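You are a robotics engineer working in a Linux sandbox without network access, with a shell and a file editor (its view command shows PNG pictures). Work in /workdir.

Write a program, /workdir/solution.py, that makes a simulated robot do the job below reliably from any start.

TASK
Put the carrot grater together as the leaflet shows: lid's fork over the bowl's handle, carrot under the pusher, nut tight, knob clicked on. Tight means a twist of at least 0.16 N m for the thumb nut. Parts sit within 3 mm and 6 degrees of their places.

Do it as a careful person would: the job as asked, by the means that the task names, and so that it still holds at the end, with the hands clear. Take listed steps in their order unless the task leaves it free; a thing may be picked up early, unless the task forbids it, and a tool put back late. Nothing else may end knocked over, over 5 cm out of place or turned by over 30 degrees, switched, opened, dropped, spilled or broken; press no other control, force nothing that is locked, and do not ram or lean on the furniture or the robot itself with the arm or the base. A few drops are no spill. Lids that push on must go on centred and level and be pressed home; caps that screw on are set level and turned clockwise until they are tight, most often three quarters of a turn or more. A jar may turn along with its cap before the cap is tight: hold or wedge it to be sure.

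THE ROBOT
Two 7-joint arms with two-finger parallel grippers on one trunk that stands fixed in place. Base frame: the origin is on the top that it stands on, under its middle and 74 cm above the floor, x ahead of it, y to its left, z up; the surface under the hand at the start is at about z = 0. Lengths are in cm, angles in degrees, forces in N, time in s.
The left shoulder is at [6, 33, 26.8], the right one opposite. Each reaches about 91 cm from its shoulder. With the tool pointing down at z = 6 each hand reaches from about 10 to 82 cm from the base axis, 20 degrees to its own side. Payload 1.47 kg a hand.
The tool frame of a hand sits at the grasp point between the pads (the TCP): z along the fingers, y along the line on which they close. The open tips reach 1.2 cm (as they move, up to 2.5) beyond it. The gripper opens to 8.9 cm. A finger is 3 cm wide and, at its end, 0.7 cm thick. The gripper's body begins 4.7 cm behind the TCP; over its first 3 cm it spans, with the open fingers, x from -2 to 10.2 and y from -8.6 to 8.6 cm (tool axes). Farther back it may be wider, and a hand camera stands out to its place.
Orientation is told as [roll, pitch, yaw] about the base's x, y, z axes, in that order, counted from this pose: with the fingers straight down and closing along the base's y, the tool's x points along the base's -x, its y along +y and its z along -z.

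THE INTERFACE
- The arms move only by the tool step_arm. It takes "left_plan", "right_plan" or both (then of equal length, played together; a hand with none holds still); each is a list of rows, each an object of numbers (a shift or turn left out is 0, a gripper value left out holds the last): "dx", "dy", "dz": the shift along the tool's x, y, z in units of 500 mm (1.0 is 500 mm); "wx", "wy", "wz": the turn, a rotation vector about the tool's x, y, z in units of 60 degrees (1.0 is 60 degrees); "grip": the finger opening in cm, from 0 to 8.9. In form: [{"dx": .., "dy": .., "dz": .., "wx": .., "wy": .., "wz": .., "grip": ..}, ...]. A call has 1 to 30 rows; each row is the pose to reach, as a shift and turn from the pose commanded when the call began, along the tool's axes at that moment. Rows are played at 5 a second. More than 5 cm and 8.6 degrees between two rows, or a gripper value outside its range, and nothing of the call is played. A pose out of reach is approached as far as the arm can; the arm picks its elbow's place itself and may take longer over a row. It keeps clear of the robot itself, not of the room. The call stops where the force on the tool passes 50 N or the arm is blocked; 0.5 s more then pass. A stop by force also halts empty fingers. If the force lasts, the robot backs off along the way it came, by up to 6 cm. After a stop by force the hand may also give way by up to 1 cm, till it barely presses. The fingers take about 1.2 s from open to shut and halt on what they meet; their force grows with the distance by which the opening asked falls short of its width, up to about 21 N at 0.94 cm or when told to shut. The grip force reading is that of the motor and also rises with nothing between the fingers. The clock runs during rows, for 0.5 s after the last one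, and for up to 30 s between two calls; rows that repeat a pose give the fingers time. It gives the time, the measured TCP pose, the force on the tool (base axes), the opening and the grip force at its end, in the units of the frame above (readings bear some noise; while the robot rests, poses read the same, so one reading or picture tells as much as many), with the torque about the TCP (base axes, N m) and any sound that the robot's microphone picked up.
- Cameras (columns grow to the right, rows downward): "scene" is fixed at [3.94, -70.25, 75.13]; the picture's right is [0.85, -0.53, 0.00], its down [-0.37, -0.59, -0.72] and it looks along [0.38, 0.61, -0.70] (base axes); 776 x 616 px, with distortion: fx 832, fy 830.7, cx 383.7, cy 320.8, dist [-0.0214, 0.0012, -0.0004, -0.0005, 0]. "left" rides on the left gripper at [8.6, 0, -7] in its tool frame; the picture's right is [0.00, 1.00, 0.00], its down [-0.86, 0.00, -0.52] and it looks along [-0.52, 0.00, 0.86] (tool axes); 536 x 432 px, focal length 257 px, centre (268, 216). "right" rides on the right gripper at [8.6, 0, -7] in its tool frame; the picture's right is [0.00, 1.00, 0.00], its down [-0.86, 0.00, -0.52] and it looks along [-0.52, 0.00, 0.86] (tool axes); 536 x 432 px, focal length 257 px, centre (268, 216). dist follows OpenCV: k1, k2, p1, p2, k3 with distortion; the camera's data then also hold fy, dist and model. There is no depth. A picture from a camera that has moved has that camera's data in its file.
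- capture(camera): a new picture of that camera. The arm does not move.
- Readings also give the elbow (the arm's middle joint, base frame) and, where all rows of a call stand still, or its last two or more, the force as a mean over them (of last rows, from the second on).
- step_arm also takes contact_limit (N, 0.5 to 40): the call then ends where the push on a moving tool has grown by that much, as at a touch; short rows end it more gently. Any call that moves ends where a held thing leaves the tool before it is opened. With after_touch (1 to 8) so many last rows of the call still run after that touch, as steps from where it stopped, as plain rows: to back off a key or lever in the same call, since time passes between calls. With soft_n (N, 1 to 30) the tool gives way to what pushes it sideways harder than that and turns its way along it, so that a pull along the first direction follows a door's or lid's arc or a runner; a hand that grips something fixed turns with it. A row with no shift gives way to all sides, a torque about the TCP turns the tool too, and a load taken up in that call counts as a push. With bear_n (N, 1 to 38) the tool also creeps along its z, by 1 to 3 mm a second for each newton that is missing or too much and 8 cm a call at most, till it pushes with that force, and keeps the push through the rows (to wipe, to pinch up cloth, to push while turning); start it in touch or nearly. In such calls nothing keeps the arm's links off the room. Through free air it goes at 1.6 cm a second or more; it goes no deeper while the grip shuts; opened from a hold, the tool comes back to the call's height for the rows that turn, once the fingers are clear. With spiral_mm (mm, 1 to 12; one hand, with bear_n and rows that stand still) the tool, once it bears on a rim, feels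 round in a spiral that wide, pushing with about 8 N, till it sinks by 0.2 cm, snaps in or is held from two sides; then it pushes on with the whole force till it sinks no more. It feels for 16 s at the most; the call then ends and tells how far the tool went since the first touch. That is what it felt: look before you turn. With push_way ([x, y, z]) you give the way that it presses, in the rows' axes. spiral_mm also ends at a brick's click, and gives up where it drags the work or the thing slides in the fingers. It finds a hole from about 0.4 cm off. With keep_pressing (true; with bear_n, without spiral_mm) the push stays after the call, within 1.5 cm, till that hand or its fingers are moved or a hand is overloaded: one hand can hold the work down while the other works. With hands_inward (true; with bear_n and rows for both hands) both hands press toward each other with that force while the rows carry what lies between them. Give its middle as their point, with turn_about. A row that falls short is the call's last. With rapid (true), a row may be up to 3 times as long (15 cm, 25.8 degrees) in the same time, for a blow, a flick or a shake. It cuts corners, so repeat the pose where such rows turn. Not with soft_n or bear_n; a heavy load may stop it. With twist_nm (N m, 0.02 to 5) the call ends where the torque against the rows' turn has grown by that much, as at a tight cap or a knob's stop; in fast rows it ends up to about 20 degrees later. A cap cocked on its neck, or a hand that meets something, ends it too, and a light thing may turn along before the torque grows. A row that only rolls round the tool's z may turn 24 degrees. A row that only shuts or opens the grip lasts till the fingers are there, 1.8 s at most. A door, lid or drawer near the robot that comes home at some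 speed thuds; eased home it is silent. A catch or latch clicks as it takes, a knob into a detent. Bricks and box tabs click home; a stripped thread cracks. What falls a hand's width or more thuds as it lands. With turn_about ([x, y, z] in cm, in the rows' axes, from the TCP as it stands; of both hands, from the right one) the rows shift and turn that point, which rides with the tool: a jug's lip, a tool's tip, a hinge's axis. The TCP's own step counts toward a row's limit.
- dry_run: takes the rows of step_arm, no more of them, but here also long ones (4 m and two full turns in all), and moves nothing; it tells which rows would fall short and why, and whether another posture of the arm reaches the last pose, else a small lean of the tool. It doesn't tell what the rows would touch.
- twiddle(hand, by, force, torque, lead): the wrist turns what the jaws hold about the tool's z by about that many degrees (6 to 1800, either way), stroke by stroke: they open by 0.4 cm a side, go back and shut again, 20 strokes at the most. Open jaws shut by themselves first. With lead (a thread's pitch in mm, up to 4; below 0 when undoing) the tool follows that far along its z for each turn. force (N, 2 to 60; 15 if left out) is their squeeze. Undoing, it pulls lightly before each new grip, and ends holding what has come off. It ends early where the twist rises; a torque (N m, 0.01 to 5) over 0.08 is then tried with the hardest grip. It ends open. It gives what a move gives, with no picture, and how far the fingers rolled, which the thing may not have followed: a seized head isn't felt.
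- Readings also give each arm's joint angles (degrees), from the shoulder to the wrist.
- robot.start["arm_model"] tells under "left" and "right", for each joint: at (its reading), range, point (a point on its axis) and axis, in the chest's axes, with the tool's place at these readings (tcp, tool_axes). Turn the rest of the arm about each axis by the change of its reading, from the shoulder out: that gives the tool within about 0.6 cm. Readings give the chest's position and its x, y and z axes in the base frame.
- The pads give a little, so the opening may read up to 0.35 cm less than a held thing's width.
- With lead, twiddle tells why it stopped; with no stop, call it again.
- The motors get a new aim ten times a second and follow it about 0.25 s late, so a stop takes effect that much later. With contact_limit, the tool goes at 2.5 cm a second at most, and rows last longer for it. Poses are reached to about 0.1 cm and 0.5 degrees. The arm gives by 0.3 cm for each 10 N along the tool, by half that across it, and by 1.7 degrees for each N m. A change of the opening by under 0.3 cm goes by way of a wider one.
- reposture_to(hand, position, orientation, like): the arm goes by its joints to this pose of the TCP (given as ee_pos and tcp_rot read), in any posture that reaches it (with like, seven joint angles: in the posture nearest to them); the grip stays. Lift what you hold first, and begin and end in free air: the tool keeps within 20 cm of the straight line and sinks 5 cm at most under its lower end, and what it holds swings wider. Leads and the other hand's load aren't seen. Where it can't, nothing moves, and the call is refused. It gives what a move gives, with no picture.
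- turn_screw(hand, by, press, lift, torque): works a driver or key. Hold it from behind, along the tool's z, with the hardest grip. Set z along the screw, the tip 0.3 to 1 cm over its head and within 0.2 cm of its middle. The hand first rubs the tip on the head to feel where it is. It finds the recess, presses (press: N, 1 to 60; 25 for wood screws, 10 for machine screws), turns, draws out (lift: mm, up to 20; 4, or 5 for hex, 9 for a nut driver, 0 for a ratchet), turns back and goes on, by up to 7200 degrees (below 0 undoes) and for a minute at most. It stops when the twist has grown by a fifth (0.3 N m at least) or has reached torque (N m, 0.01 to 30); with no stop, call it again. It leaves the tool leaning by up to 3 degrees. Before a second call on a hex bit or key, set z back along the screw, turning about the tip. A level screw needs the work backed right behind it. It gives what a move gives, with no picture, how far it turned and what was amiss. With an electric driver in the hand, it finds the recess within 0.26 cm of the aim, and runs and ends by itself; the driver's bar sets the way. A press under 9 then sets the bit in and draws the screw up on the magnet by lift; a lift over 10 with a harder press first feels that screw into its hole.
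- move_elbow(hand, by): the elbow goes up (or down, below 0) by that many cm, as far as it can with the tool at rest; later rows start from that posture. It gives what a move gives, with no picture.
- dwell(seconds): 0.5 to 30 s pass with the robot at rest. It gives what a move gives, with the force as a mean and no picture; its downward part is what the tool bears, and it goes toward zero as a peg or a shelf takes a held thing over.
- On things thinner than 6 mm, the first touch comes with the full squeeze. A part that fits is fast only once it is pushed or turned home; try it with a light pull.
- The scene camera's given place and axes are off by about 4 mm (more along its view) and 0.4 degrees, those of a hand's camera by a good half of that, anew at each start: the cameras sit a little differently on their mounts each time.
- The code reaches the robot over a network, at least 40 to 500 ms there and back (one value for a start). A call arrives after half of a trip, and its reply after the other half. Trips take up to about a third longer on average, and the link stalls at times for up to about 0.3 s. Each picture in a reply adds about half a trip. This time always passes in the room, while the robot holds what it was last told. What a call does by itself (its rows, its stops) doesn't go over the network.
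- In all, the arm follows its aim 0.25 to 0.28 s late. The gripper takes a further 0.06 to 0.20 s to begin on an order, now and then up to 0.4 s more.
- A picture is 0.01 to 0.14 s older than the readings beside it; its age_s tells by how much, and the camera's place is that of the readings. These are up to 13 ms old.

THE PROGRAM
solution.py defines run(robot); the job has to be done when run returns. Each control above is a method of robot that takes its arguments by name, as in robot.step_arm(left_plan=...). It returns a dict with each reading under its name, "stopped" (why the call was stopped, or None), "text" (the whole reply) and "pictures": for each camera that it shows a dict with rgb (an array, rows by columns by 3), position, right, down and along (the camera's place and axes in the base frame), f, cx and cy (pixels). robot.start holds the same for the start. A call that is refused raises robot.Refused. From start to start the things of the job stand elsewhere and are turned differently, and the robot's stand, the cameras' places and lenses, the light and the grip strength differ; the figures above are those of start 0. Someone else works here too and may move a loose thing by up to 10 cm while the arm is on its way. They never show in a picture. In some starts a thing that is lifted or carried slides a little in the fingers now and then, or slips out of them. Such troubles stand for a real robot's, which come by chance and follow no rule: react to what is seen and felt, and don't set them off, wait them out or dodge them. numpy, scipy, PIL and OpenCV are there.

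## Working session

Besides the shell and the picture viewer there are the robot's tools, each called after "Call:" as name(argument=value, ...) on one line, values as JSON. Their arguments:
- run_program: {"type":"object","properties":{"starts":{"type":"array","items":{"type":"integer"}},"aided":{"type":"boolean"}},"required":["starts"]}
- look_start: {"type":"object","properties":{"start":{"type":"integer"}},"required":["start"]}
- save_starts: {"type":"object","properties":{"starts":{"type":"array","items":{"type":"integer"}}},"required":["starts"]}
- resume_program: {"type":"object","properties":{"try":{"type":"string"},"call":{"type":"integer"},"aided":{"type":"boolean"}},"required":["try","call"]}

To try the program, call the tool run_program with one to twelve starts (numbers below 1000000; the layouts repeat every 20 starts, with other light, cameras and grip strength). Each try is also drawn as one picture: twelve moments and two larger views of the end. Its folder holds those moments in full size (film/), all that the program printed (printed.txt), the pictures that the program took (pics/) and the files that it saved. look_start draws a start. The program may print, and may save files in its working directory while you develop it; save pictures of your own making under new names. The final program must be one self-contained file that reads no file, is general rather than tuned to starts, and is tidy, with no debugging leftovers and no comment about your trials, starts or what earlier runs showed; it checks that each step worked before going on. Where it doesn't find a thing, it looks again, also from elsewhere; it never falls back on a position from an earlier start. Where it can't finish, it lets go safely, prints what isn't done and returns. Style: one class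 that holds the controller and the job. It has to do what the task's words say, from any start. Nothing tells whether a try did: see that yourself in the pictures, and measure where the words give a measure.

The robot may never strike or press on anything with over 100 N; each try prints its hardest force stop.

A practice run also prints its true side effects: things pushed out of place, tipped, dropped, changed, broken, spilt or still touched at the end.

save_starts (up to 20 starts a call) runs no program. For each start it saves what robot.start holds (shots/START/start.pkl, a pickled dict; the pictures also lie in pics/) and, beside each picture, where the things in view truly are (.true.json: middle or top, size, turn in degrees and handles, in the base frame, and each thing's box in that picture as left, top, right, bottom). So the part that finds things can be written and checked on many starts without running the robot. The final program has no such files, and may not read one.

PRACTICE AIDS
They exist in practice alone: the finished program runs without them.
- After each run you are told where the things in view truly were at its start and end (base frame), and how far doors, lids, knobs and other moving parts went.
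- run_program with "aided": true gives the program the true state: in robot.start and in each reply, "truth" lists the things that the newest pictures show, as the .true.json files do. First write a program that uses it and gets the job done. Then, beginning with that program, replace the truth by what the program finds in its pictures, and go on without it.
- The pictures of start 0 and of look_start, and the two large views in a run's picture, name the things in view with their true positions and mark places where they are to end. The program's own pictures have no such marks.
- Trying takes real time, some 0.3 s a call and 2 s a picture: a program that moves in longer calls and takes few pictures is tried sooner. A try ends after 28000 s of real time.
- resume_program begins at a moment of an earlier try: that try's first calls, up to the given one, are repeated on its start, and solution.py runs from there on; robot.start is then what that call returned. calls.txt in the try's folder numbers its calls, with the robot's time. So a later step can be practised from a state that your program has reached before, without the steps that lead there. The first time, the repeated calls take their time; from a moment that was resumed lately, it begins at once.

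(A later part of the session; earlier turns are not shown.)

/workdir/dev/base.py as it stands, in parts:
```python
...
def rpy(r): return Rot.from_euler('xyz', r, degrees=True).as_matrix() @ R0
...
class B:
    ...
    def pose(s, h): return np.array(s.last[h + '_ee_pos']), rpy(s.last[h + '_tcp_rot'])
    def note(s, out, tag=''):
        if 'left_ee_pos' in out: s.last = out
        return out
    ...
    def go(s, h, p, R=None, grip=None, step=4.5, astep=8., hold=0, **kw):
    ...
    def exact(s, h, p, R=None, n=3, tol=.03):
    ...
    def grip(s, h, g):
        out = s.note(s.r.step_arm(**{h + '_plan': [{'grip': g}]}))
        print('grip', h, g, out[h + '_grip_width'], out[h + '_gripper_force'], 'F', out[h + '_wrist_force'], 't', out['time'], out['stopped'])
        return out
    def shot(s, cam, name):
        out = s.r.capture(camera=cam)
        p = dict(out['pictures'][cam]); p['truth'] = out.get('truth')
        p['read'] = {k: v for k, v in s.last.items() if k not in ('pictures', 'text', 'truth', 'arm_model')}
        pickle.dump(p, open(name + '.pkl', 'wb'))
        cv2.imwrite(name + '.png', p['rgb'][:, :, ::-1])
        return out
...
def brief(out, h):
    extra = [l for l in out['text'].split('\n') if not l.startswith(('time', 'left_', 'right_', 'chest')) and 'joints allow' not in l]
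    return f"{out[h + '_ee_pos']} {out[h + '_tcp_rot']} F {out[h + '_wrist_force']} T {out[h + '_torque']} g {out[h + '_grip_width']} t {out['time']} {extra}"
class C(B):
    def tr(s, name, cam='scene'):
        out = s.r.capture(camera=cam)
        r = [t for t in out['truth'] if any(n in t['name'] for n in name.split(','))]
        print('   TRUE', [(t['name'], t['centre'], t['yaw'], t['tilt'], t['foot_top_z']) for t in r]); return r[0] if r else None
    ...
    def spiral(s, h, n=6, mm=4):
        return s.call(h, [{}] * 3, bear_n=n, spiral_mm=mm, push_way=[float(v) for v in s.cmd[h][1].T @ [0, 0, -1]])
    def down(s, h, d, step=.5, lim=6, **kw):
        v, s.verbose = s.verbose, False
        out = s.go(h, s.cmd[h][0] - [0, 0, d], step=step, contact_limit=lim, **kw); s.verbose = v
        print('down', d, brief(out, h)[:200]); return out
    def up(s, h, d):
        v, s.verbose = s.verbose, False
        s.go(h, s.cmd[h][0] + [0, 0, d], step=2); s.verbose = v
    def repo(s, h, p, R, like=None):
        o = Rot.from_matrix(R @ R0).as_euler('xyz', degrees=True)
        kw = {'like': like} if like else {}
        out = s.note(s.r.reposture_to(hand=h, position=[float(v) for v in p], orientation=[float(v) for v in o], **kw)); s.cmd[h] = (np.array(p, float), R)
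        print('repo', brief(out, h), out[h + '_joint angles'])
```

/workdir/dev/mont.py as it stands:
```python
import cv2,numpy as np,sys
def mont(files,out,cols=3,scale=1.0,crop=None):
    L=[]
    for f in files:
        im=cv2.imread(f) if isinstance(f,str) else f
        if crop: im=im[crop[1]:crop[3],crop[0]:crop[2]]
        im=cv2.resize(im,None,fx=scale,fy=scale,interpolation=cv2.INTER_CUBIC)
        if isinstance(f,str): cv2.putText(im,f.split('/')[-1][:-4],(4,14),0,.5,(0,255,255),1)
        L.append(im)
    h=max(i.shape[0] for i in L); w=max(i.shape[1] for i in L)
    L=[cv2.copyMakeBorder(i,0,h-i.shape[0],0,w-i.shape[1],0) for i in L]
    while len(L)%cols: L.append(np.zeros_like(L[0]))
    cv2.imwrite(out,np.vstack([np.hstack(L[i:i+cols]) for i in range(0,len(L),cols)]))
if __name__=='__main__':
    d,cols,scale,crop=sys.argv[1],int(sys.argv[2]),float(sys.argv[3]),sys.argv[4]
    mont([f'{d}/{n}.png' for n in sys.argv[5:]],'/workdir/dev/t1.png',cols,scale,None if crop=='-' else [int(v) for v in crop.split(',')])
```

View /workdir/dev/t1.png

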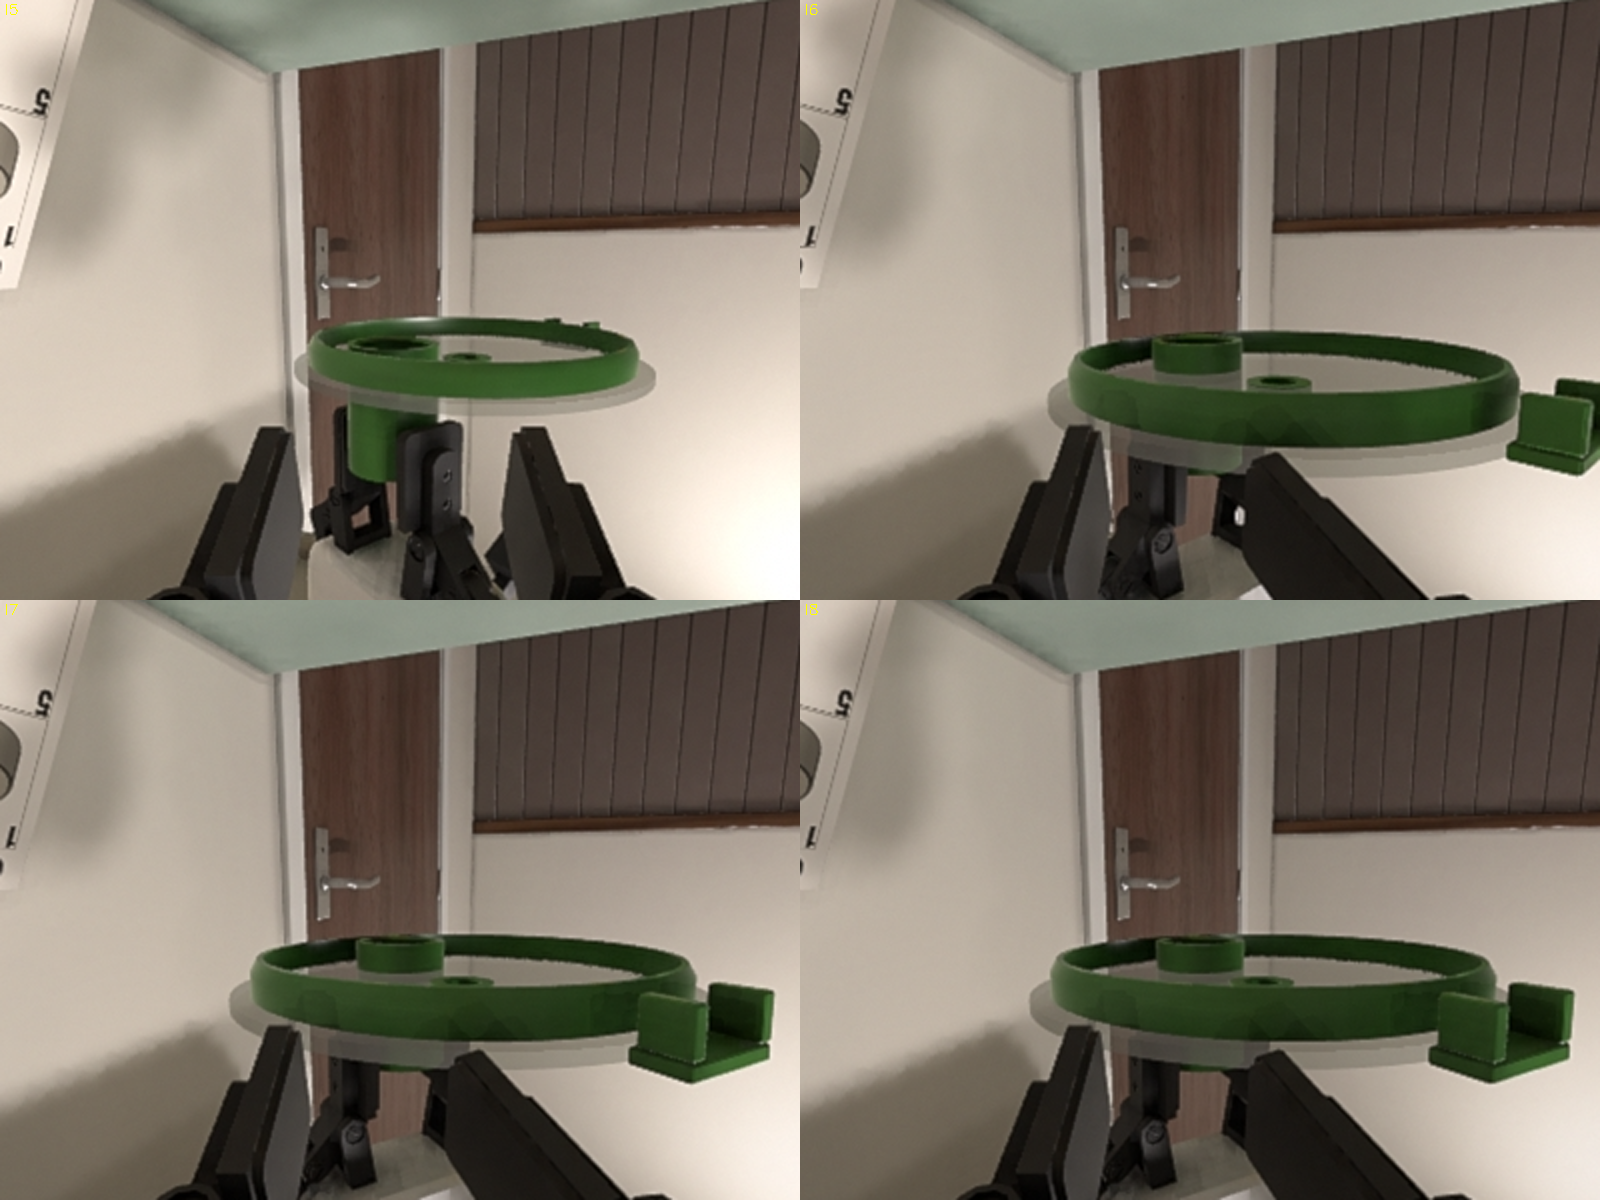

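```bash
cd /workdir; sed -n '100,106p' runs/010_start0/calls.txt | tr '\n' ';'; cat dev/base.py > solution.py; cat >> solution.py <<'E'
def run(robot):
    b = C(robot); b.verbose = False
    h = 'left'
    def turn(h, p, yaws):
        for y in yaws: b.go(h, p, rpy([0, 0, y]), step=1.5)
        print('turn', brief(b.last, h), b.last[h + '_joint angles'])
    turn(h, [39.3, 7.5, 26], [-100, -180, -270])
    t = b.tr('lid,spindle', h); b.shot(h, 'a1')
    out = robot.capture(camera=h); T = {t['name']: t for t in out['truth']}
    lid = T['grater lid']; u = np.array([np.cos(np.radians(lid['yaw'])), np.sin(np.radians(lid['yaw'])), 0])
    c = np.array(lid['centre']) - .7 * u
    d = np.array([39.3, 2.9, 0]) - c; d[2] = 0
    b.exact(h, b.pose(h)[0] + d - [0, 0, 2.5], n=4, tol=.05)
    b.shot(h, 'a2'); b.tr('lid,spindle', h)
    b.down(h, 12, lim=4); b.tr('lid,spindle', h); b.shot(h, 'a3')
    b.down(h, 10, lim=6, soft_n=2); b.tr('lid,spindle', h); b.shot(h, 'a4')
E
```

```text
100 153.6 s capture;101 155.4 s step_arm;102 155.4 s capture;103 158.3 s reposture_to;104 158.4 s capture;105 158.5 s capture;106 162.2 s step_arm;
```

Call:
resume_program(try="010_start0", call=100, aided=true)

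```text
start 0: the program ran to its end; ended at 175 s after 18 calls; force stops 0; side effects: gr lid is still touched; picture: runs/011_start0/film.png
truly, at the start (base frame, cm): drive spindle middle [52.2, 33.5, 8.7], turned 103.0 degrees; grating disc middle [41.7, -26.9, 1.8], turned -39.0 degrees; grater lid middle [25.4, 27.6, 3.7], turned 84.0 degrees; carrot piece middle [17.2, -26.6, 1.3], turned 88.0 degrees; food pusher middle [24.1, 3.8, 3.2], turned -155.0 degrees; crank arm middle [22.9, -9.0, 2.3], turned 55.0 degrees; thumb nut middle [50.5, -2.7, 1.7], turned 158.0 degrees; crank knob middle [25.2, -30.8, 1.5], turned 59.0 degrees; grater bowl middle [39.2, 1.6, 4.3], turned -90.0 degrees; grater board middle [37.2, 3.0, 1.9], turned -90.0 degrees; leaflet middle [64.2, 3.0, 13.3], turned -90.0 degrees
truly, at the end (base frame, cm): drive spindle middle [39.3, 2.9, 9.5], turned 0.0 degrees; grating disc middle [39.3, 2.9, 6.6], turned 4.0 degrees; grater lid middle [39.2, 2.2, 9.1], turned -90.0 degrees; carrot piece middle [17.2, -26.6, 1.3], turned 88.0 degrees; food pusher middle [24.1, 3.8, 3.2], turned -155.0 degrees; crank arm middle [22.9, -9.1, 2.3], turned 55.0 degrees; thumb nut middle [50.6, -2.7, 1.7], turned 158.0 degrees; crank knob middle [25.2, -30.8, 1.5], turned 59.0 degrees; grater bowl middle [39.3, 1.5, 4.3], turned -90.0 degrees; grater board middle [37.3, 3.0, 1.9], turned -90.0 degrees; leaflet middle [64.2, 3.0, 13.3], turned -90.0 degrees
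turn [39.57, 7.43, 26.11] [0.2, -0.1, 90.3] F [0.5, 1.2, -0.3] T [0.04, 0.02, -0.01] g 3.73 t 161.9 [] [16.2, -10.7, 19.6, 122.2, 3.9, 68.1, -55.7]
   TRUE [('drive spindle', [39.3, 2.9, 9.5], 0.0, 0, [1.8, 17.2]), ('grater lid', [39.5, 2.2, 23.2], -90.0, 0, [20.5, 25.9])]
   exact [0.2 0.  2.5] [0.1 0.2 0.3]
   exact [ 0.11  0.03 -0.09] [ 0.2 -0.  -0.2]
   exact [-0.05  0.   -0.04] [-0.4 -0.2 -0.2]
   exact [-0.05 -0.02  0.12] [-0.   0.3  0.3]
   exact end [-0.06 -0.02 -0.05] [ 0.2 -0.4 -0.2]
   TRUE [('drive spindle', [39.3, 2.9, 9.5], 0.0, 0, [1.8, 17.2]), ('grater lid', [39.3, 2.3, 20.7], -90.0, 1, [17.8, 23.5])]
down 12 [39.19, 7.36, 12.0] [-0.5, -0.2, 89.9] F [-1.0, -0.2, -2.2] T [0.03, -0.03, 0.05] g 3.73 t 173.1 ["stopped in row 25 (left hand): the force on the tool changed by as much as was asked; the commanded p
   TRUE [('drive spindle', [39.3, 2.9, 9.5], 0.0, 0, [1.8, 17.2]), ('grater lid', [39.2, 2.2, 9.2], -90.0, 0, [6.4, 11.9])]
down 10 [39.22, 7.36, 11.95] [-0.4, -0.2, 89.9] F [0.1, 0.2, -0.4] T [0.0, -0.12, 0.08] g 3.73 t 174.3 ["stopped in row 3 (left hand): the force on the tool changed by as much as was asked; the commanded pose
   TRUE [('drive spindle', [39.3, 2.9, 9.5], 0.0, 0, [1.8, 17.2]), ('grater lid', [39.2, 2.2, 9.1], -90.0, 0, [6.4, 11.8])]
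```

```bash
cd /workdir; tail -3 runs/011_start0/calls.txt | tr '\n' ';'; cat dev/base.py > solution.py; cat >> solution.py <<'E'
def run(robot):
    b = C(robot); b.verbose = False
    def get(name, cam):
        out = robot.capture(camera=cam); return {t['name']: t for t in out['truth']}[name]
    def uv(y): return np.array([np.cos(np.radians(y)), np.sin(np.radians(y)), 0])
    h = 'left'
    b.grip(h, 6); b.up(h, 12); b.tr('lid', h); b.shot(h, 'b0')
    b.go(h, [35, 30, 28], rpy([0, 0, 160]))
    h = 'right'
    hub = np.array([22.9, -9.1, 0]) - 2.75 * uv(55)
    R = rpy([0, 0, 55 - 180])
    b.repo(h, hub + [0, 0, 20], R)
    b.go(h, hub + [0, 0, 8], R, grip=4.5, step=2)
    b.go(h, hub + [0, 0, 3.7], R, step=1); b.exact(h, hub + [0, 0, 3.6], n=1)
    b.grip(h, 0); b.shot(h, 'b1')
    b.go(h, hub + [0, 0, 22], R, step=1.2)
    R = rpy([0, 0, 90 - 360])
    b.go(h, [32, -5, 22], rpy([0, 0, -200]), step=1.5)
    b.go(h, [39.3, 2.9, 22], R, step=1.5); print(brief(b.last, h), b.last[h + '_joint angles'])
    t = get('crank arm', h); print(t)
    d = np.array([39.3, 2.9, 0]) - (np.array(t['centre']) - 2.75 * uv(t['yaw'])); d[2] = -1.5
    b.exact(h, b.pose(h)[0] + d, n=3, tol=.05); b.shot(h, 'b2')
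    b.down(h, 5, lim=4); b.tr('crank arm,spindle', h); b.shot(h, 'b3')
    b.spiral(h, 5, 3); b.tr('crank arm,spindle', h); b.shot(h, 'b4')
    b.grip(h, 4); b.up(h, 7); b.tr('crank arm,spindle', h); b.shot(h, 'b5')
    R = rpy([0, 0, -250])
    b.go(h, [50.6, -2.7, 24], R)
    b.go(h, [50.6, -2.7, 10], R, step=2); b.shot(h, 'b6')
E
```

```text
116 174.3 s step_arm;117 174.3 s capture;118 174.4 s capture;
```

Call:
resume_program(try="011_start0", call=117, aided=true)

```text
start 0: the program ran to its end; ended at 226 s after 32 calls; force stops 0; side effects: none; picture: runs/012_start0/film.png
truly, at the start (base frame, cm): drive spindle middle [52.2, 33.5, 8.7], turned 103.0 degrees; grating disc middle [41.7, -26.9, 1.8], turned -39.0 degrees; grater lid middle [25.4, 27.6, 3.7], turned 84.0 degrees; carrot piece middle [17.2, -26.6, 1.3], turned 88.0 degrees; food pusher middle [24.1, 3.8, 3.2], turned -155.0 degrees; crank arm middle [22.9, -9.0, 2.3], turned 55.0 degrees; thumb nut middle [50.5, -2.7, 1.7], turned 158.0 degrees; crank knob middle [25.2, -30.8, 1.5], turned 59.0 degrees; grater bowl middle [39.2, 1.6, 4.3], turned -90.0 degrees; grater board middle [37.2, 3.0, 1.9], turned -90.0 degrees; leaflet middle [64.2, 3.0, 13.3], turned -90.0 degrees
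truly, at the end (base frame, cm): drive spindle middle [39.3, 2.9, 9.5], turned 0.0 degrees; grating disc middle [39.3, 2.9, 6.6], turned 4.0 degrees; grater lid middle [39.3, 2.2, 9.1], turned -90.0 degrees; carrot piece middle [17.2, -26.6, 1.3], turned 88.0 degrees; food pusher middle [24.1, 3.8, 3.2], turned -155.0 degrees; crank arm middle [27.1, -2.5, 2.3], turned 54.0 degrees; thumb nut middle [50.6, -2.7, 1.7], turned 158.0 degrees; crank knob middle [25.2, -30.8, 1.5], turned 59.0 degrees; leaflet middle [64.2, 3.0, 13.3], turned -90.0 degrees; grater bowl middle [39.3, 1.5, 4.3], turned -90.0 degrees; grater board middle [37.3, 3.0, 1.9], turned -90.0 degrees
grip left 6 5.96 0.1 F [0.9, 0.5, -0.4] t 175.4 None
   TRUE [('grater lid', [39.3, 2.2, 9.1], -90.0, 0, [6.4, 11.8])]
repo [21.28, -11.36, 19.98] [0.0, 0.2, -125.1] F [-1.5, 0.3, -0.4] T [-0.03, -0.02, 0.01] g 4.96 t 182.8 [] [-0.5, -60.4, 44.9, 153.7, 38.6, 80.0, -37.0]
   exact [-0.03 -0.09  0.07] [ 0.   0.  -0.1]
   exact end [-0.11 -0.03  0.08] [ 0.   0.  -0.1]
grip right 0 0.01 13.6 F [-0.4, 0.0, -0.1] t 189.3 None
[39.34, 2.88, 21.93] [0.0, 0.0, 89.9] F [0.3, 0.4, 0.1] T [-0.05, 0.04, 0.01] g 0.01 t 198.4 [] [-59.6, -52.0, 82.4, 109.2, 51.7, 84.0, 100.7]
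{'name': 'crank arm', 'centre': [27.1, -2.5, 2.3], 'size': [7.9, 2.4, 2.6], 'yaw': 54.0, 'tilt': 0, 'foot_top_z': [1.0, 3.6]}
   exact [-13.82  -7.62   1.5 ] [ 0.   0.  -0.1]
   exact [-0.07 -0.25  0.2 ] [-0.1  0.1 -0. ]
   exact [0.02 0.12 0.  ] [-0.1  0.1 -0. ]
   exact end [ 0.03  0.1  -0.09] [ 0.4 -0.2 -0. ]
down 5 [53.06, 10.57, 15.27] [-0.2, -0.3, 90.0] F [0.4, -0.2, -0.8] T [0.02, 0.05, -0.01] g 0.01 t 205.4 []
   TRUE [('drive spindle', [39.3, 2.9, 9.5], 0.0, 0, [1.8, 17.2]), ('crank arm', [27.1, -2.5, 2.3], 54.0, 0, [1.0, 3.6])]
call {'bear_n': 5, 'spiral_mm': 3, 'push_way': [0.0034845404789763394, 0.0034967357501131772, 0.9999878153341393]} [53.09, 10.62, 7.32] [-0.2, -0.4, 90.0] F [0.0, -0.3, -0.1] T [0.02, 0.04, 0.05] g 0.01 t 218.3 []
   TRUE [('drive spindle', [39.3, 2.9, 9.5], 0.0, 0, [1.8, 17.2]), ('crank arm', [27.1, -2.5, 2.3], 54.0, 0, [1.0, 3.6])]
grip right 4 4.03 0.1 F [-0.4, 0.1, 0.3] t 219.9 None
   TRUE [('drive spindle', [39.3, 2.9, 9.5], 0.0, 0, [1.8, 17.2]), ('crank arm', [27.1, -2.5, 2.3], 54.0, 0, [1.0, 3.6])]
```

```bash
cd /workdir; tail -8 runs/012_start0/calls.txt | tr '\n' ';'; python3 dev/mont.py runs/012_start0 4 1.3 100,60,436,420 b0 b1 b2 b3 b4 b5 b6
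```

```text
142 218.4 s capture;143 219.9 s step_arm;144 221.3 s step_arm;145 221.4 s capture;146 221.5 s capture;147 223.7 s step_arm;148 225.8 s step_arm;149 225.9 s capture;
```

View /workdir/dev/t1.png

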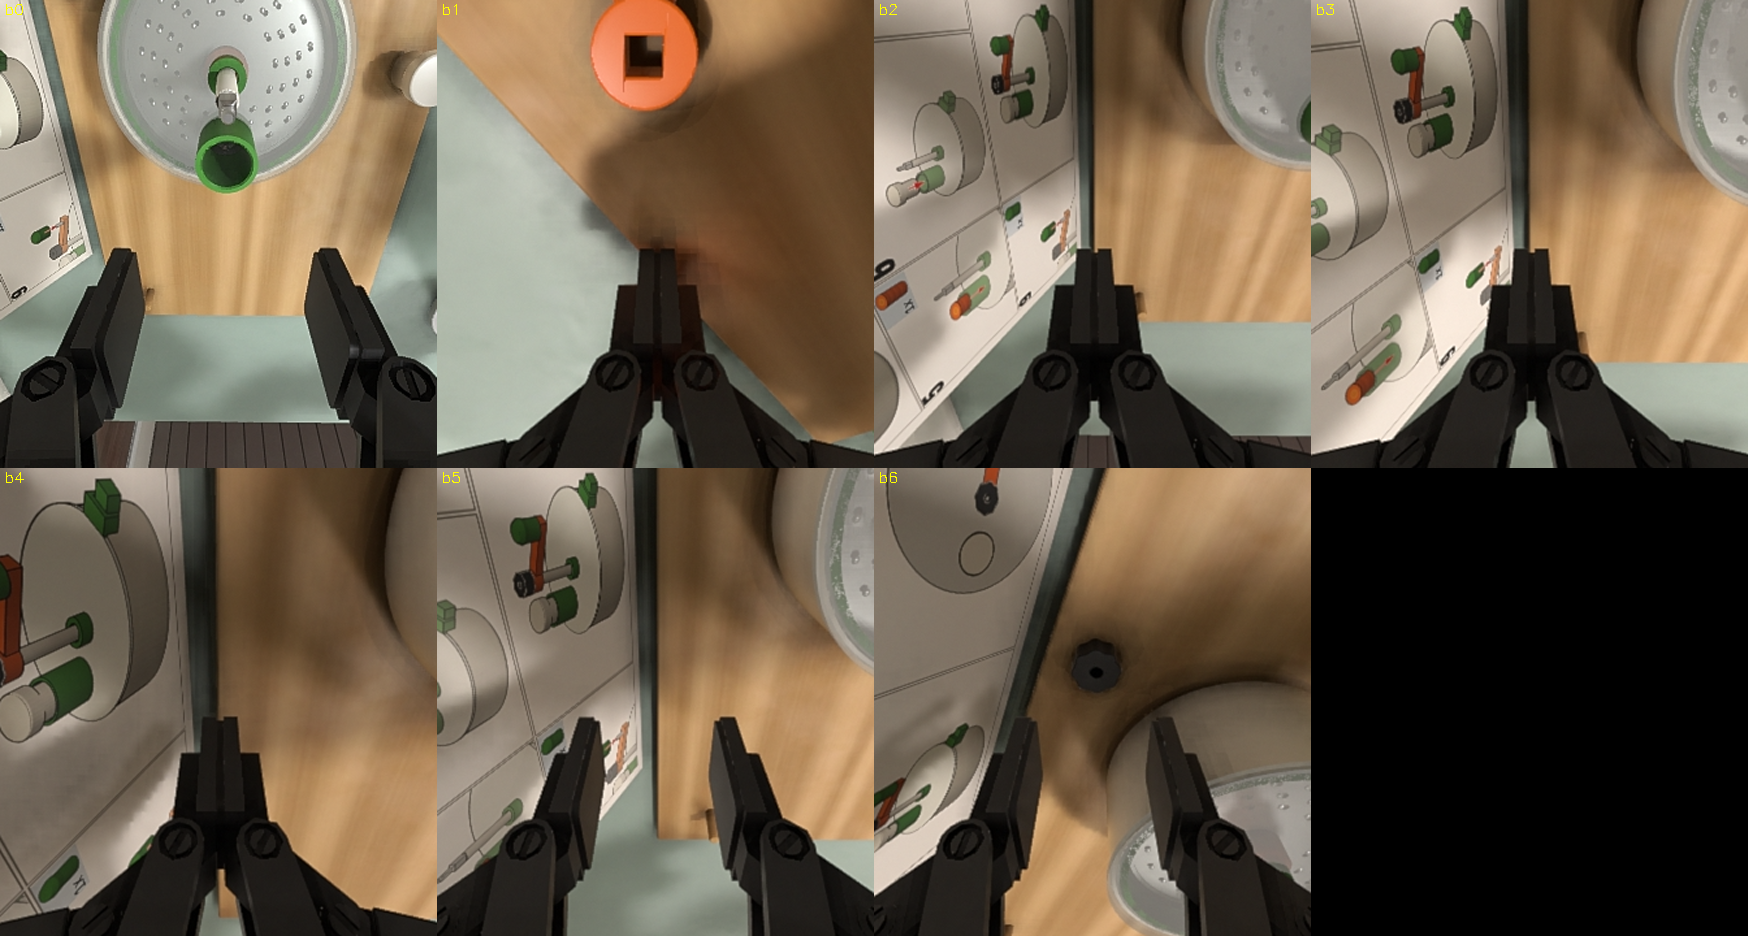

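```bash
cd /workdir; cat dev/base.py > solution.py; cat >> solution.py <<'E'
def run(robot):
    b = C(robot); b.verbose = False
    def get(name, cam):
        out = robot.capture(camera=cam); return {t['name']: t for t in out['truth']}[name]
    def uv(y): return np.array([np.cos(np.radians(y)), np.sin(np.radians(y)), 0])
    h = 'right'
    R = rpy([0, 0, 55 - 180])
    b.go(h, [45, -5, 25], rpy([0, 0, -200]), grip=4.5); b.go(h, [30, -5, 25], R)
    t = get('crank arm', h); hub = np.array(t['centre']) - 2.75 * uv(t['yaw']); hub[2] = 0
    b.go(h, hub + [0, 0, 8], R, grip=4.5, step=2)
    b.go(h, hub + [0, 0, 3.7], R, step=1); b.exact(h, hub + [0, 0, 3.6], n=1)
    b.grip(h, 0); b.shot(h, 'b1')
    b.go(h, hub + [0, 0, 22], R, step=1.2)
    R = rpy([0, 0, 90 - 360])
    b.go(h, [32, -5, 22], rpy([0, 0, -200]), step=1.5)
    b.go(h, [39.3, 2.9, 22], R, step=1.5); print(brief(b.last, h), b.last[h + '_joint angles'])
    t = get('crank arm', h); print(t)
    d = np.array([39.3, 2.9, 0]) - (np.array(t['centre']) - 2.75 * uv(t['yaw'])); d[2] = -1.5
    b.exact(h, b.pose(h)[0] + d, n=3, tol=.05); b.shot(h, 'b2')
    b.down(h, 5, lim=4); b.tr('crank arm,spindle', h); b.shot(h, 'b3')
    b.spiral(h, 5, 3); b.tr('crank arm,spindle', h); b.shot(h, 'b4')
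    b.grip(h, 4); b.up(h, 7); b.tr('crank arm,spindle', h); b.shot(h, 'b5')
    R = rpy([0, 0, -250])
    b.go(h, [50.6, -2.7, 24], R)
    b.go(h, [50.6, -2.7, 10], R, step=2); b.shot(h, 'b6')
E
```

```text
(no output)
```

Call:
resume_program(try="012_start0", call=147, aided=true)

```text
start 0: the program ran to its end; ended at 273 s after 29 calls; force stops 0; side effects: none; picture: runs/013_start0/film.png
truly, at the start (base frame, cm): drive spindle middle [52.2, 33.5, 8.7], turned 103.0 degrees; grating disc middle [41.7, -26.9, 1.8], turned -39.0 degrees; grater lid middle [25.4, 27.6, 3.7], turned 84.0 degrees; carrot piece middle [17.2, -26.6, 1.3], turned 88.0 degrees; food pusher middle [24.1, 3.8, 3.2], turned -155.0 degrees; crank arm middle [22.9, -9.0, 2.3], turned 55.0 degrees; thumb nut middle [50.5, -2.7, 1.7], turned 158.0 degrees; crank knob middle [25.2, -30.8, 1.5], turned 59.0 degrees; grater bowl middle [39.2, 1.6, 4.3], turned -90.0 degrees; grater board middle [37.2, 3.0, 1.9], turned -90.0 degrees; leaflet middle [64.2, 3.0, 13.3], turned -90.0 degrees
truly, at the end (base frame, cm): drive spindle middle [39.3, 2.9, 9.5], turned 0.0 degrees; grating disc middle [39.3, 2.9, 6.6], turned 4.0 degrees; grater lid middle [39.3, 2.2, 9.1], turned -89.0 degrees; carrot piece middle [17.2, -26.6, 1.3], turned 88.0 degrees; food pusher middle [24.2, 3.8, 3.2], turned -155.0 degrees; crank arm middle [39.3, 0.1, 15.8], turned -90.0 degrees; thumb nut middle [50.6, -2.7, 1.7], turned 158.0 degrees; crank knob middle [25.2, -30.8, 1.5], turned 59.0 degrees; leaflet middle [64.2, 3.0, 13.3], turned -90.0 degrees; grater bowl middle [39.3, 1.5, 4.3], turned -90.0 degrees; grater board middle [37.3, 3.0, 1.9], turned -90.0 degrees
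   exact [-0.29  0.3   0.03] [-0.33  0.23 -0.1 ]
   exact end [ 0.08 -0.1  -0.08] [ 0.08 -0.06 -0.1 ]
grip right 0 2.38 20.7 F [-0.4, -1.5, 0.3] t 234.1 None
[39.09, 3.24, 21.99] [0.2, 0.0, 89.9] F [-0.3, -1.3, -0.3] T [-0.01, 0.0, 0.01] g 2.38 t 243.1 [] [-60.4, -56.3, 80.5, 108.3, 55.2, 87.6, 99.2]
{'name': 'crank arm', 'centre': [39.1, 0.6, 20.8], 'size': [7.9, 2.4, 2.6], 'yaw': -90.0, 'tilt': 0, 'foot_top_z': [19.5, 22.1]}
   exact [-0.2   0.45  1.5 ] [ 0.   0.2 -0.1]
   exact [-0.14 -0.08  0.1 ] [-0.2  0.2 -0. ]
   exact [ 0.03  0.   -0.15] [ 0.  -0.5 -0. ]
   exact end [0.04 0.07 0.  ] [-0.2  0.2 -0. ]
down 5 [39.46, 2.84, 17.16] [0.2, 0.2, 90.0] F [0.8, 0.2, 0.6] T [0.04, 0.01, 0.06] g 2.38 t 249.2 ["stopped in row 9 (right hand): the force on the tool changed by as much as was asked; the commanded pose n
   TRUE [('drive spindle', [39.4, 2.9, 9.5], 0.0, 1, [1.8, 17.2]), ('crank arm', [39.5, 0.1, 15.9], -90.0, 0, [14.6, 17.2])]
call {'bear_n': 5, 'spiral_mm': 3, 'push_way': [-0.0034906514152237317, -0.003490630148980776, 0.9999878153526973]} [39.44, 3.05, 17.12] [0.3, 0.4, 89.1] F [-1.1, -0.7, 4.4] T [-0.04, 0.0, -0.01] g 2.38 t 266.7 ['the right tool went since the first touch: [-0.08, 0.15, 0.0]']
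   TRUE [('drive spindle', [39.4, 2.9, 9.5], 0.0, 1, [1.8, 17.2]), ('crank arm', [39.4, 0.2, 15.9], -91.0, 0, [14.6, 17.2])]
grip right 4 3.98 0.0 F [0.2, 0.1, -0.5] t 268.5 None
   TRUE [('drive spindle', [39.3, 2.9, 9.5], 0.0, 0, [1.8, 17.2]), ('crank arm', [39.3, 0.1, 15.8], -90.0, 4, [14.2, 17.3])]
```

```bash
cd /workdir; tail -8 runs/013_start0/calls.txt | tr '\n' ';'; python3 dev/mont.py runs/013_start0 6 1.3 150,40,386,380 b1 b2 b3 b4 b5 b6
```

```text
169 266.9 s capture;170 268.5 s step_arm;171 269.9 s step_arm;172 270.0 s capture;173 270.1 s capture;174 271.4 s step_arm;175 273.3 s step_arm;176 273.4 s capture;
```

View /workdir/dev/t1.png

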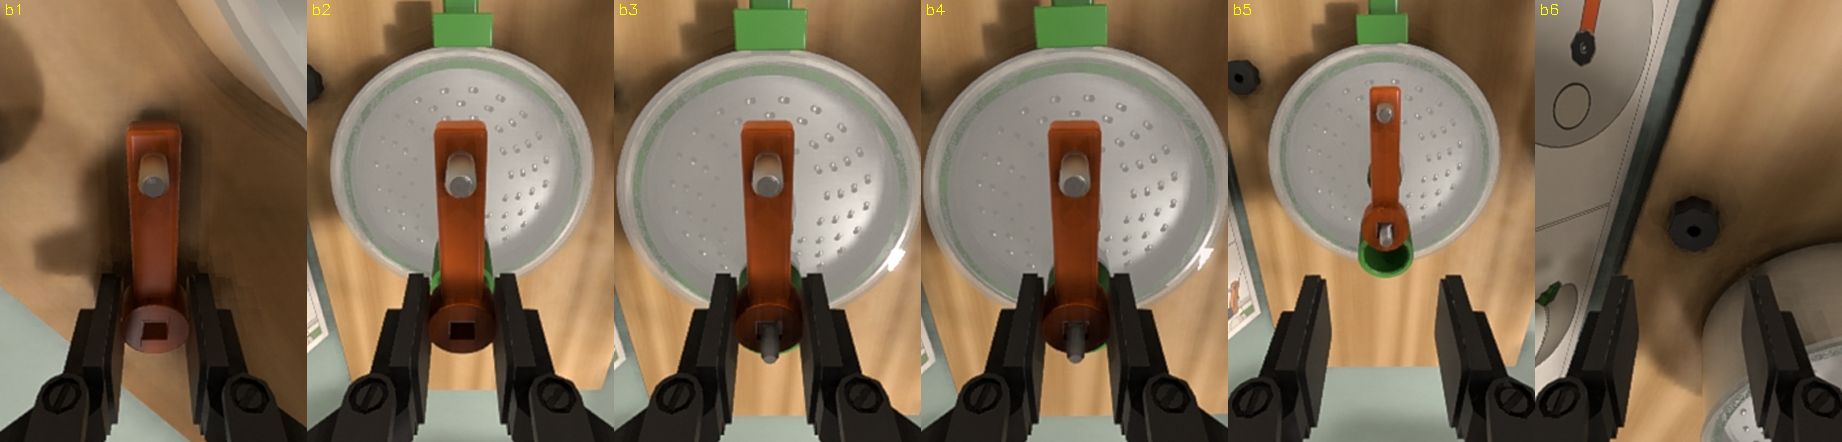

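```bash
cd /workdir; cat dev/base.py > solution.py; cat >> solution.py <<'E'
def run(robot):
    b = C(robot); b.verbose = False
    def get(name, cam):
        out = robot.capture(camera=cam); return {t['name']: t for t in out['truth']}[name]
    h = 'right'
    R = rpy([0, 0, -230])
    t = get('thumb nut', h); c = np.array(t['centre']); c[2] = 0
    b.go(h, c + [0, 0, 8], R, grip=3.6, step=2)
    b.go(h, c + [0, 0, 3.7], R, step=1, contact_limit=5); b.exact(h, c + [0, 0, 3.6], n=1)
    b.grip(h, 0); b.shot(h, 'c1')
    b.go(h, c + [0, 0, 22], R, step=1.2)
    R = rpy([0, 0, -110])
    b.repo(h, [39.3, 2.9, 22], R, [45, 0, 0, 110, 0, 70, -25])
    t = get('thumb nut', h); print(t)
    d = np.array([39.3, 2.9, 0]) - np.array(t['centre']); d[2] = -1.5
    b.exact(h, b.pose(h)[0] + d, n=3, tol=.05); b.shot(h, 'c2')
    b.down(h, 5, lim=3, step=.25); b.tr('nut,crank arm,spindle', h); b.shot(h, 'c3')
    for k in range(4):
        out = b.note(robot.twiddle(hand=h, by=360, lead=1.0, force=10, torque=.2)); print(brief(out, h)); b.cmd[h] = b.pose(h)
        b.tr('nut,crank arm,spindle', h); b.shot(h, f'c{4 + k}')
E
```

```text
(no output)
```

Call:
resume_program(try="013_start0", call=175, aided=true)

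```text
start 0: the program crashed; ended at 284 s after 8 calls; force stops 0; side effects: gr nut is still touched; picture: runs/014_start0/film.png
truly, at the start (base frame, cm): drive spindle middle [52.2, 33.5, 8.7], turned 103.0 degrees; grating disc middle [41.7, -26.9, 1.8], turned -39.0 degrees; grater lid middle [25.4, 27.6, 3.7], turned 84.0 degrees; carrot piece middle [17.2, -26.6, 1.3], turned 88.0 degrees; food pusher middle [24.1, 3.8, 3.2], turned -155.0 degrees; crank arm middle [22.9, -9.0, 2.3], turned 55.0 degrees; thumb nut middle [50.5, -2.7, 1.7], turned 158.0 degrees; crank knob middle [25.2, -30.8, 1.5], turned 59.0 degrees; grater bowl middle [39.2, 1.6, 4.3], turned -90.0 degrees; grater board middle [37.2, 3.0, 1.9], turned -90.0 degrees; leaflet middle [64.2, 3.0, 13.3], turned -90.0 degrees
truly, at the end (base frame, cm): drive spindle middle [39.3, 2.9, 9.5], turned 0.0 degrees; grating disc middle [39.3, 2.9, 6.6], turned 4.0 degrees; grater lid middle [39.3, 2.2, 9.1], turned -89.0 degrees; carrot piece middle [17.2, -26.6, 1.3], turned 88.0 degrees; food pusher middle [24.2, 3.8, 3.2], turned -155.0 degrees; crank arm middle [39.3, 0.1, 15.8], turned -90.0 degrees; thumb nut middle [50.6, -2.8, 20.1], turned 157.0 degrees; crank knob middle [25.2, -30.8, 1.5], turned 59.0 degrees; leaflet middle [64.2, 3.0, 13.3], turned -90.0 degrees; grater bowl middle [39.3, 1.5, 4.3], turned -90.0 degrees; grater board middle [37.3, 3.0, 1.9], turned -90.0 degrees
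   exact [ 0.03 -0.19 -0.02] [-0.06  0.08 -0.3 ]
   exact end [0.03 0.02 0.02] [-0.06  0.08  0.2 ]
grip right 0 2.44 21.1 F [0.0, -0.5, -0.4] t 279.7 None
Traceback (most recent call last):
  File "solution.py", line 113, in run
    b.repo(h, [39.3, 2.9, 22], R, [45, 0, 0, 110, 0, 70, -25])
    ~~~~~~^^^^^^^^^^^^^^^^^^^^^^^^^^^^^^^^^^^^^^^^^^^^^^^^^^^^
  File "solution.py", line 99, in repo
    out = s.note(s.r.reposture_to(hand=h, position=[float(v) for v in p], orientation=[float(v) for v in o], **kw)); s.cmd[h] = (np.array(p, float), R)
                 ~~~~~~~~~~~~~~~~^^^^^^^^^^^^^^^^^^^^^^^^^^^^^^^^^^^^^^^^^^^^^^^^^^^^^^^^^^^^^^^^^^^^^^^^^^^^^^^^^
Refused: it found no way there; nothing moved
```

```bash
cd /workdir; tail -22 runs/014_start0/calls.txt | tr '\n' ';'; python3 dev/mont.py runs/014_start0 6 1.3 150,40,386,380 c1 c2 c3 c4 c5 c7
```

```text
161 245.4 s step_arm;162 246.6 s step_arm;163 246.7 s capture;164 249.1 s step_arm;165 249.2 s capture;166 249.3 s capture;167 266.5 s step_arm;168 266.6 s capture;169 266.7 s capture;170 268.4 s step_arm;171 269.7 s step_arm;172 269.8 s capture;173 269.9 s capture;174 271.4 s step_arm;175 273.5 s step_arm;176 273.6 s capture;177 274.8 s step_arm;178 277.1 s step_arm;179 278.3 s step_arm;180 279.7 s step_arm;181 279.7 s capture;182 283.6 s step_arm;[ WARN:0@0.040] global loadsave.cpp:275 findDecoder imread_('runs/014_start0/c2.png'): can't open/read file: check file path/integrity
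Traceback (most recent call last):
  File "/workdir/dev/mont.py", line 16, in <module>
    mont([f'{d}/{n}.png' for n in sys.argv[5:]],'/workdir/dev/t1.png',cols,scale,None if crop=='-' else [int(v) for v in crop.split(',')])
    ~~~~^^^^^^^^^^^^^^^^^^^^^^^^^^^^^^^^^^^^^^^^^^^^^^^^^^^^^^^^^^^^^^^^^^^^^^^^^^^^^^^^^^^^^^^^^^^^^^^^^^^^^^^^^^^^^^^^^^^^^^^^^^^^^^^^^^
  File "/workdir/dev/mont.py", line 6, in mont
    if crop: im=im[crop[1]:crop[3],crop[0]:crop[2]]
                ~~^^^^^^^^^^^^^^^^^^^^^^^^^^^^^^^^^
TypeError: 'NoneType' object is not subscriptable
```

View /workdir/dev/t1.png

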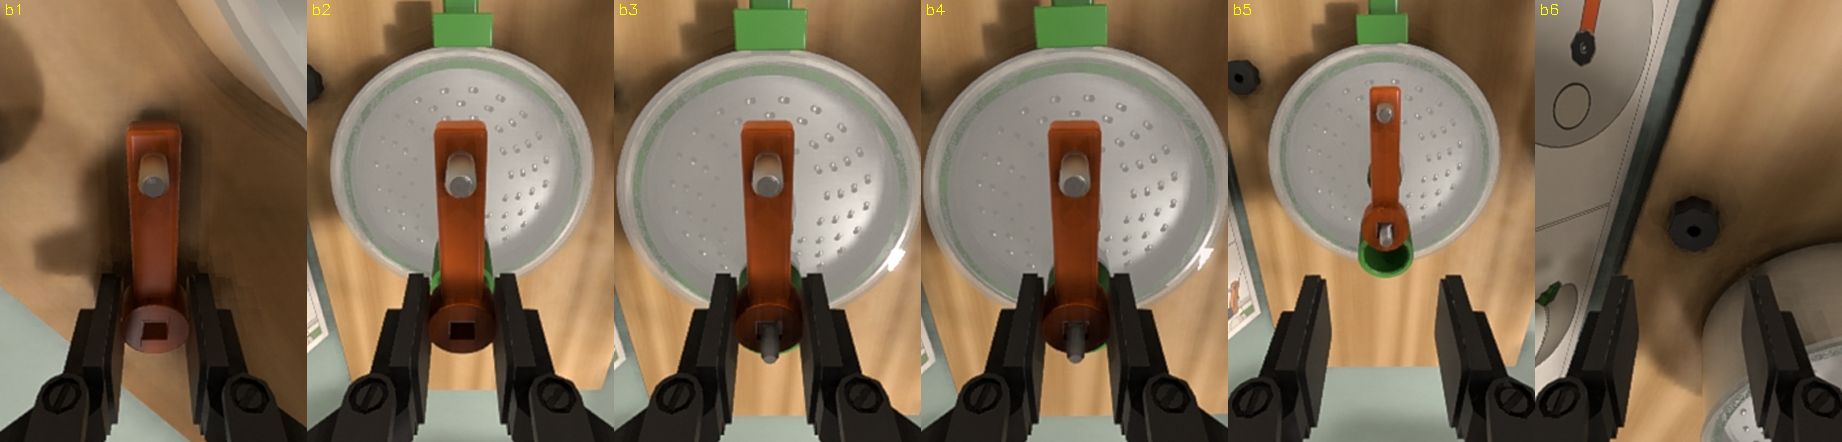

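```bash
cd /workdir; cat dev/base.py > solution.py; cat >> solution.py <<'E'
def run(robot):
    b = C(robot); b.verbose = False
    def get(name, cam):
        out = robot.capture(camera=cam); return {t['name']: t for t in out['truth']}[name]
    h = 'right'
    b.go(h, [44, -5, 24], rpy([0, 0, -170]), step=1.5)
    R = rpy([0, 0, -110])
    b.go(h, [39.3, 2.9, 22], R, step=1.5); print(b.last[h + '_joint angles'])
    t = get('thumb nut', h); print(t)
    d = np.array([39.3, 2.9, 0]) - np.array(t['centre']); d[2] = -1.5
    b.exact(h, b.pose(h)[0] + d, n=3, tol=.05); b.shot(h, 'c2')
    b.down(h, 5, lim=3, step=.25); b.tr('nut,crank arm,spindle', h); b.shot(h, 'c3')
    for k in range(4):
        out = b.note(robot.twiddle(hand=h, by=360, lead=1.0, force=10, torque=.2)); print(brief(out, h)); b.cmd[h] = b.pose(h)
        b.tr('nut,crank arm,spindle', h); b.shot(h, f'c{4 + k}')
E
```

```text
(no output)
```

Call:
resume_program(try="014_start0", call=182, aided=true)

```text
start 0: the program ran to its end; ended at 394 s after 22 calls; force stops 0; side effects: none; picture: runs/015_start0/film.png
truly, at the start (base frame, cm): drive spindle middle [52.2, 33.5, 8.7], turned 103.0 degrees; grating disc middle [41.7, -26.9, 1.8], turned -39.0 degrees; grater lid middle [25.4, 27.6, 3.7], turned 84.0 degrees; carrot piece middle [17.2, -26.6, 1.3], turned 88.0 degrees; food pusher middle [24.1, 3.8, 3.2], turned -155.0 degrees; crank arm middle [22.9, -9.0, 2.3], turned 55.0 degrees; thumb nut middle [50.5, -2.7, 1.7], turned 158.0 degrees; crank knob middle [25.2, -30.8, 1.5], turned 59.0 degrees; grater bowl middle [39.2, 1.6, 4.3], turned -90.0 degrees; grater board middle [37.2, 3.0, 1.9], turned -90.0 degrees; leaflet middle [64.2, 3.0, 13.3], turned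 -90.0 degrees
truly, at the end (base frame, cm): drive spindle middle [39.3, 2.9, 9.5], turned -106.0 degrees; grating disc middle [39.3, 2.9, 6.6], turned -102.0 degrees; grater lid middle [39.3, 2.2, 9.1], turned -90.0 degrees; carrot piece middle [17.2, -26.6, 1.3], turned 88.0 degrees; food pusher middle [24.1, 3.8, 3.2], turned -155.0 degrees; crank arm middle [36.6, 3.6, 15.8], turned 164.0 degrees; thumb nut middle [39.2, 2.9, 17.3], turned -88.0 degrees; crank knob middle [25.2, -30.8, 1.5], turned 59.0 degrees; grater bowl middle [39.3, 1.5, 4.3], turned -90.0 degrees; grater board middle [37.3, 3.0, 1.9], turned -90.0 degrees; leaflet middle [64.2, 3.0, 13.3], turned -90.0 degrees
[-59.2, -21.3, 98.4, 112.4, 23.0, 66.2, -39.7]
{'name': 'thumb nut', 'centre': [39.3, 3.0, 19.9], 'size': [2.6, 2.6, 1.4], 'yaw': -83.0, 'tilt': 0, 'foot_top_z': [19.2, 20.6]}
   exact [0.  0.1 1.5] [-0.13 -0.06 -0.1 ]
   exact [0.13 0.01 0.  ] [-0.13 -0.06 -0.1 ]
   exact [-0.05 -0.01  0.02] [0.14 0.38 0.4 ]
   exact end [-0.04 -0.03  0.  ] [-0.13 -0.06 -0.1 ]
down 5 [39.27, 2.9, 19.23] [0.1, -0.1, -110.1] F [0.9, -0.6, 1.3] T [0.02, -0.01, 0.03] g 2.44 t 293.6 ["stopped in row 6 (right hand): the force on the tool changed by as much as was asked; the commanded po
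   TRUE [('drive spindle', [39.3, 2.9, 9.5], 0.0, 0, [1.8, 17.2]), ('crank arm', [39.3, 0.1, 15.8], -90.0, 4, [14.2, 17.3]), ('thumb nut', [39.3, 2.9, 17.3], -84.0, 0, [16.6, 18.0])]
[39.21, 2.99, 19.18] [-0.2, 0.1, 69.8] F [0.6, 0.9, 0.0] T [0.02, 0.02, 0.0] g 3.75 t 313.2 ['fingers rolled: 360.0', 'strokes: 3']
   TRUE [('drive spindle', [39.3, 2.8, 9.5], 55.0, 0, [1.8, 17.2]), ('crank arm', [41.6, 1.2, 15.8], -35.0, 4, [14.2, 17.3]), ('thumb nut', [39.3, 2.8, 17.3], -86.0, 0, [16.6, 18.0])]
[39.16, 3.09, 19.16] [-0.4, 0.3, 70.0] F [-0.1, 0.4, -0.2] T [0.01, -0.02, 0.01] g 3.75 t 339.9 ['fingers rolled: 360.0', 'strokes: 3']
   TRUE [('drive spindle', [39.3, 2.8, 9.5], 124.0, 0, [1.8, 17.2]), ('crank arm', [41.6, 4.4, 15.8], 34.0, 4, [14.2, 17.3]), ('thumb nut', [39.3, 2.9, 17.3], -86.0, 0, [16.6, 18.0])]
[39.13, 3.07, 19.2] [-0.8, 0.2, 69.8] F [-0.7, 0.6, 0.0] T [0.01, -0.01, 0.0] g 3.75 t 367.4 ['fingers rolled: 360.0', 'strokes: 3']
   TRUE [('drive spindle', [39.3, 2.9, 9.5], -157.0, 0, [1.8, 17.2]), ('crank arm', [38.2, 5.5, 15.8], 113.0, 4, [14.2, 17.3]), ('thumb nut', [39.3, 2.9, 17.3], -88.0, 0, [16.6, 18.0])]
[39.02, 3.1, 19.17] [-1.3, 0.5, 69.5] F [-0.1, 0.1, 0.0] T [-0.01, 0.0, -0.02] g 3.73 t 394.1 ['fingers rolled: 360.0', 'strokes: 3']
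   TRUE [('drive spindle', [39.3, 2.9, 9.5], -106.0, 0, [1.8, 17.2]), ('crank arm', [36.6, 3.6, 15.8], 164.0, 4, [14.2, 17.3]), ('thumb nut', [39.2, 2.9, 17.3], -88.0, 0, [16.6, 18.0])]
```

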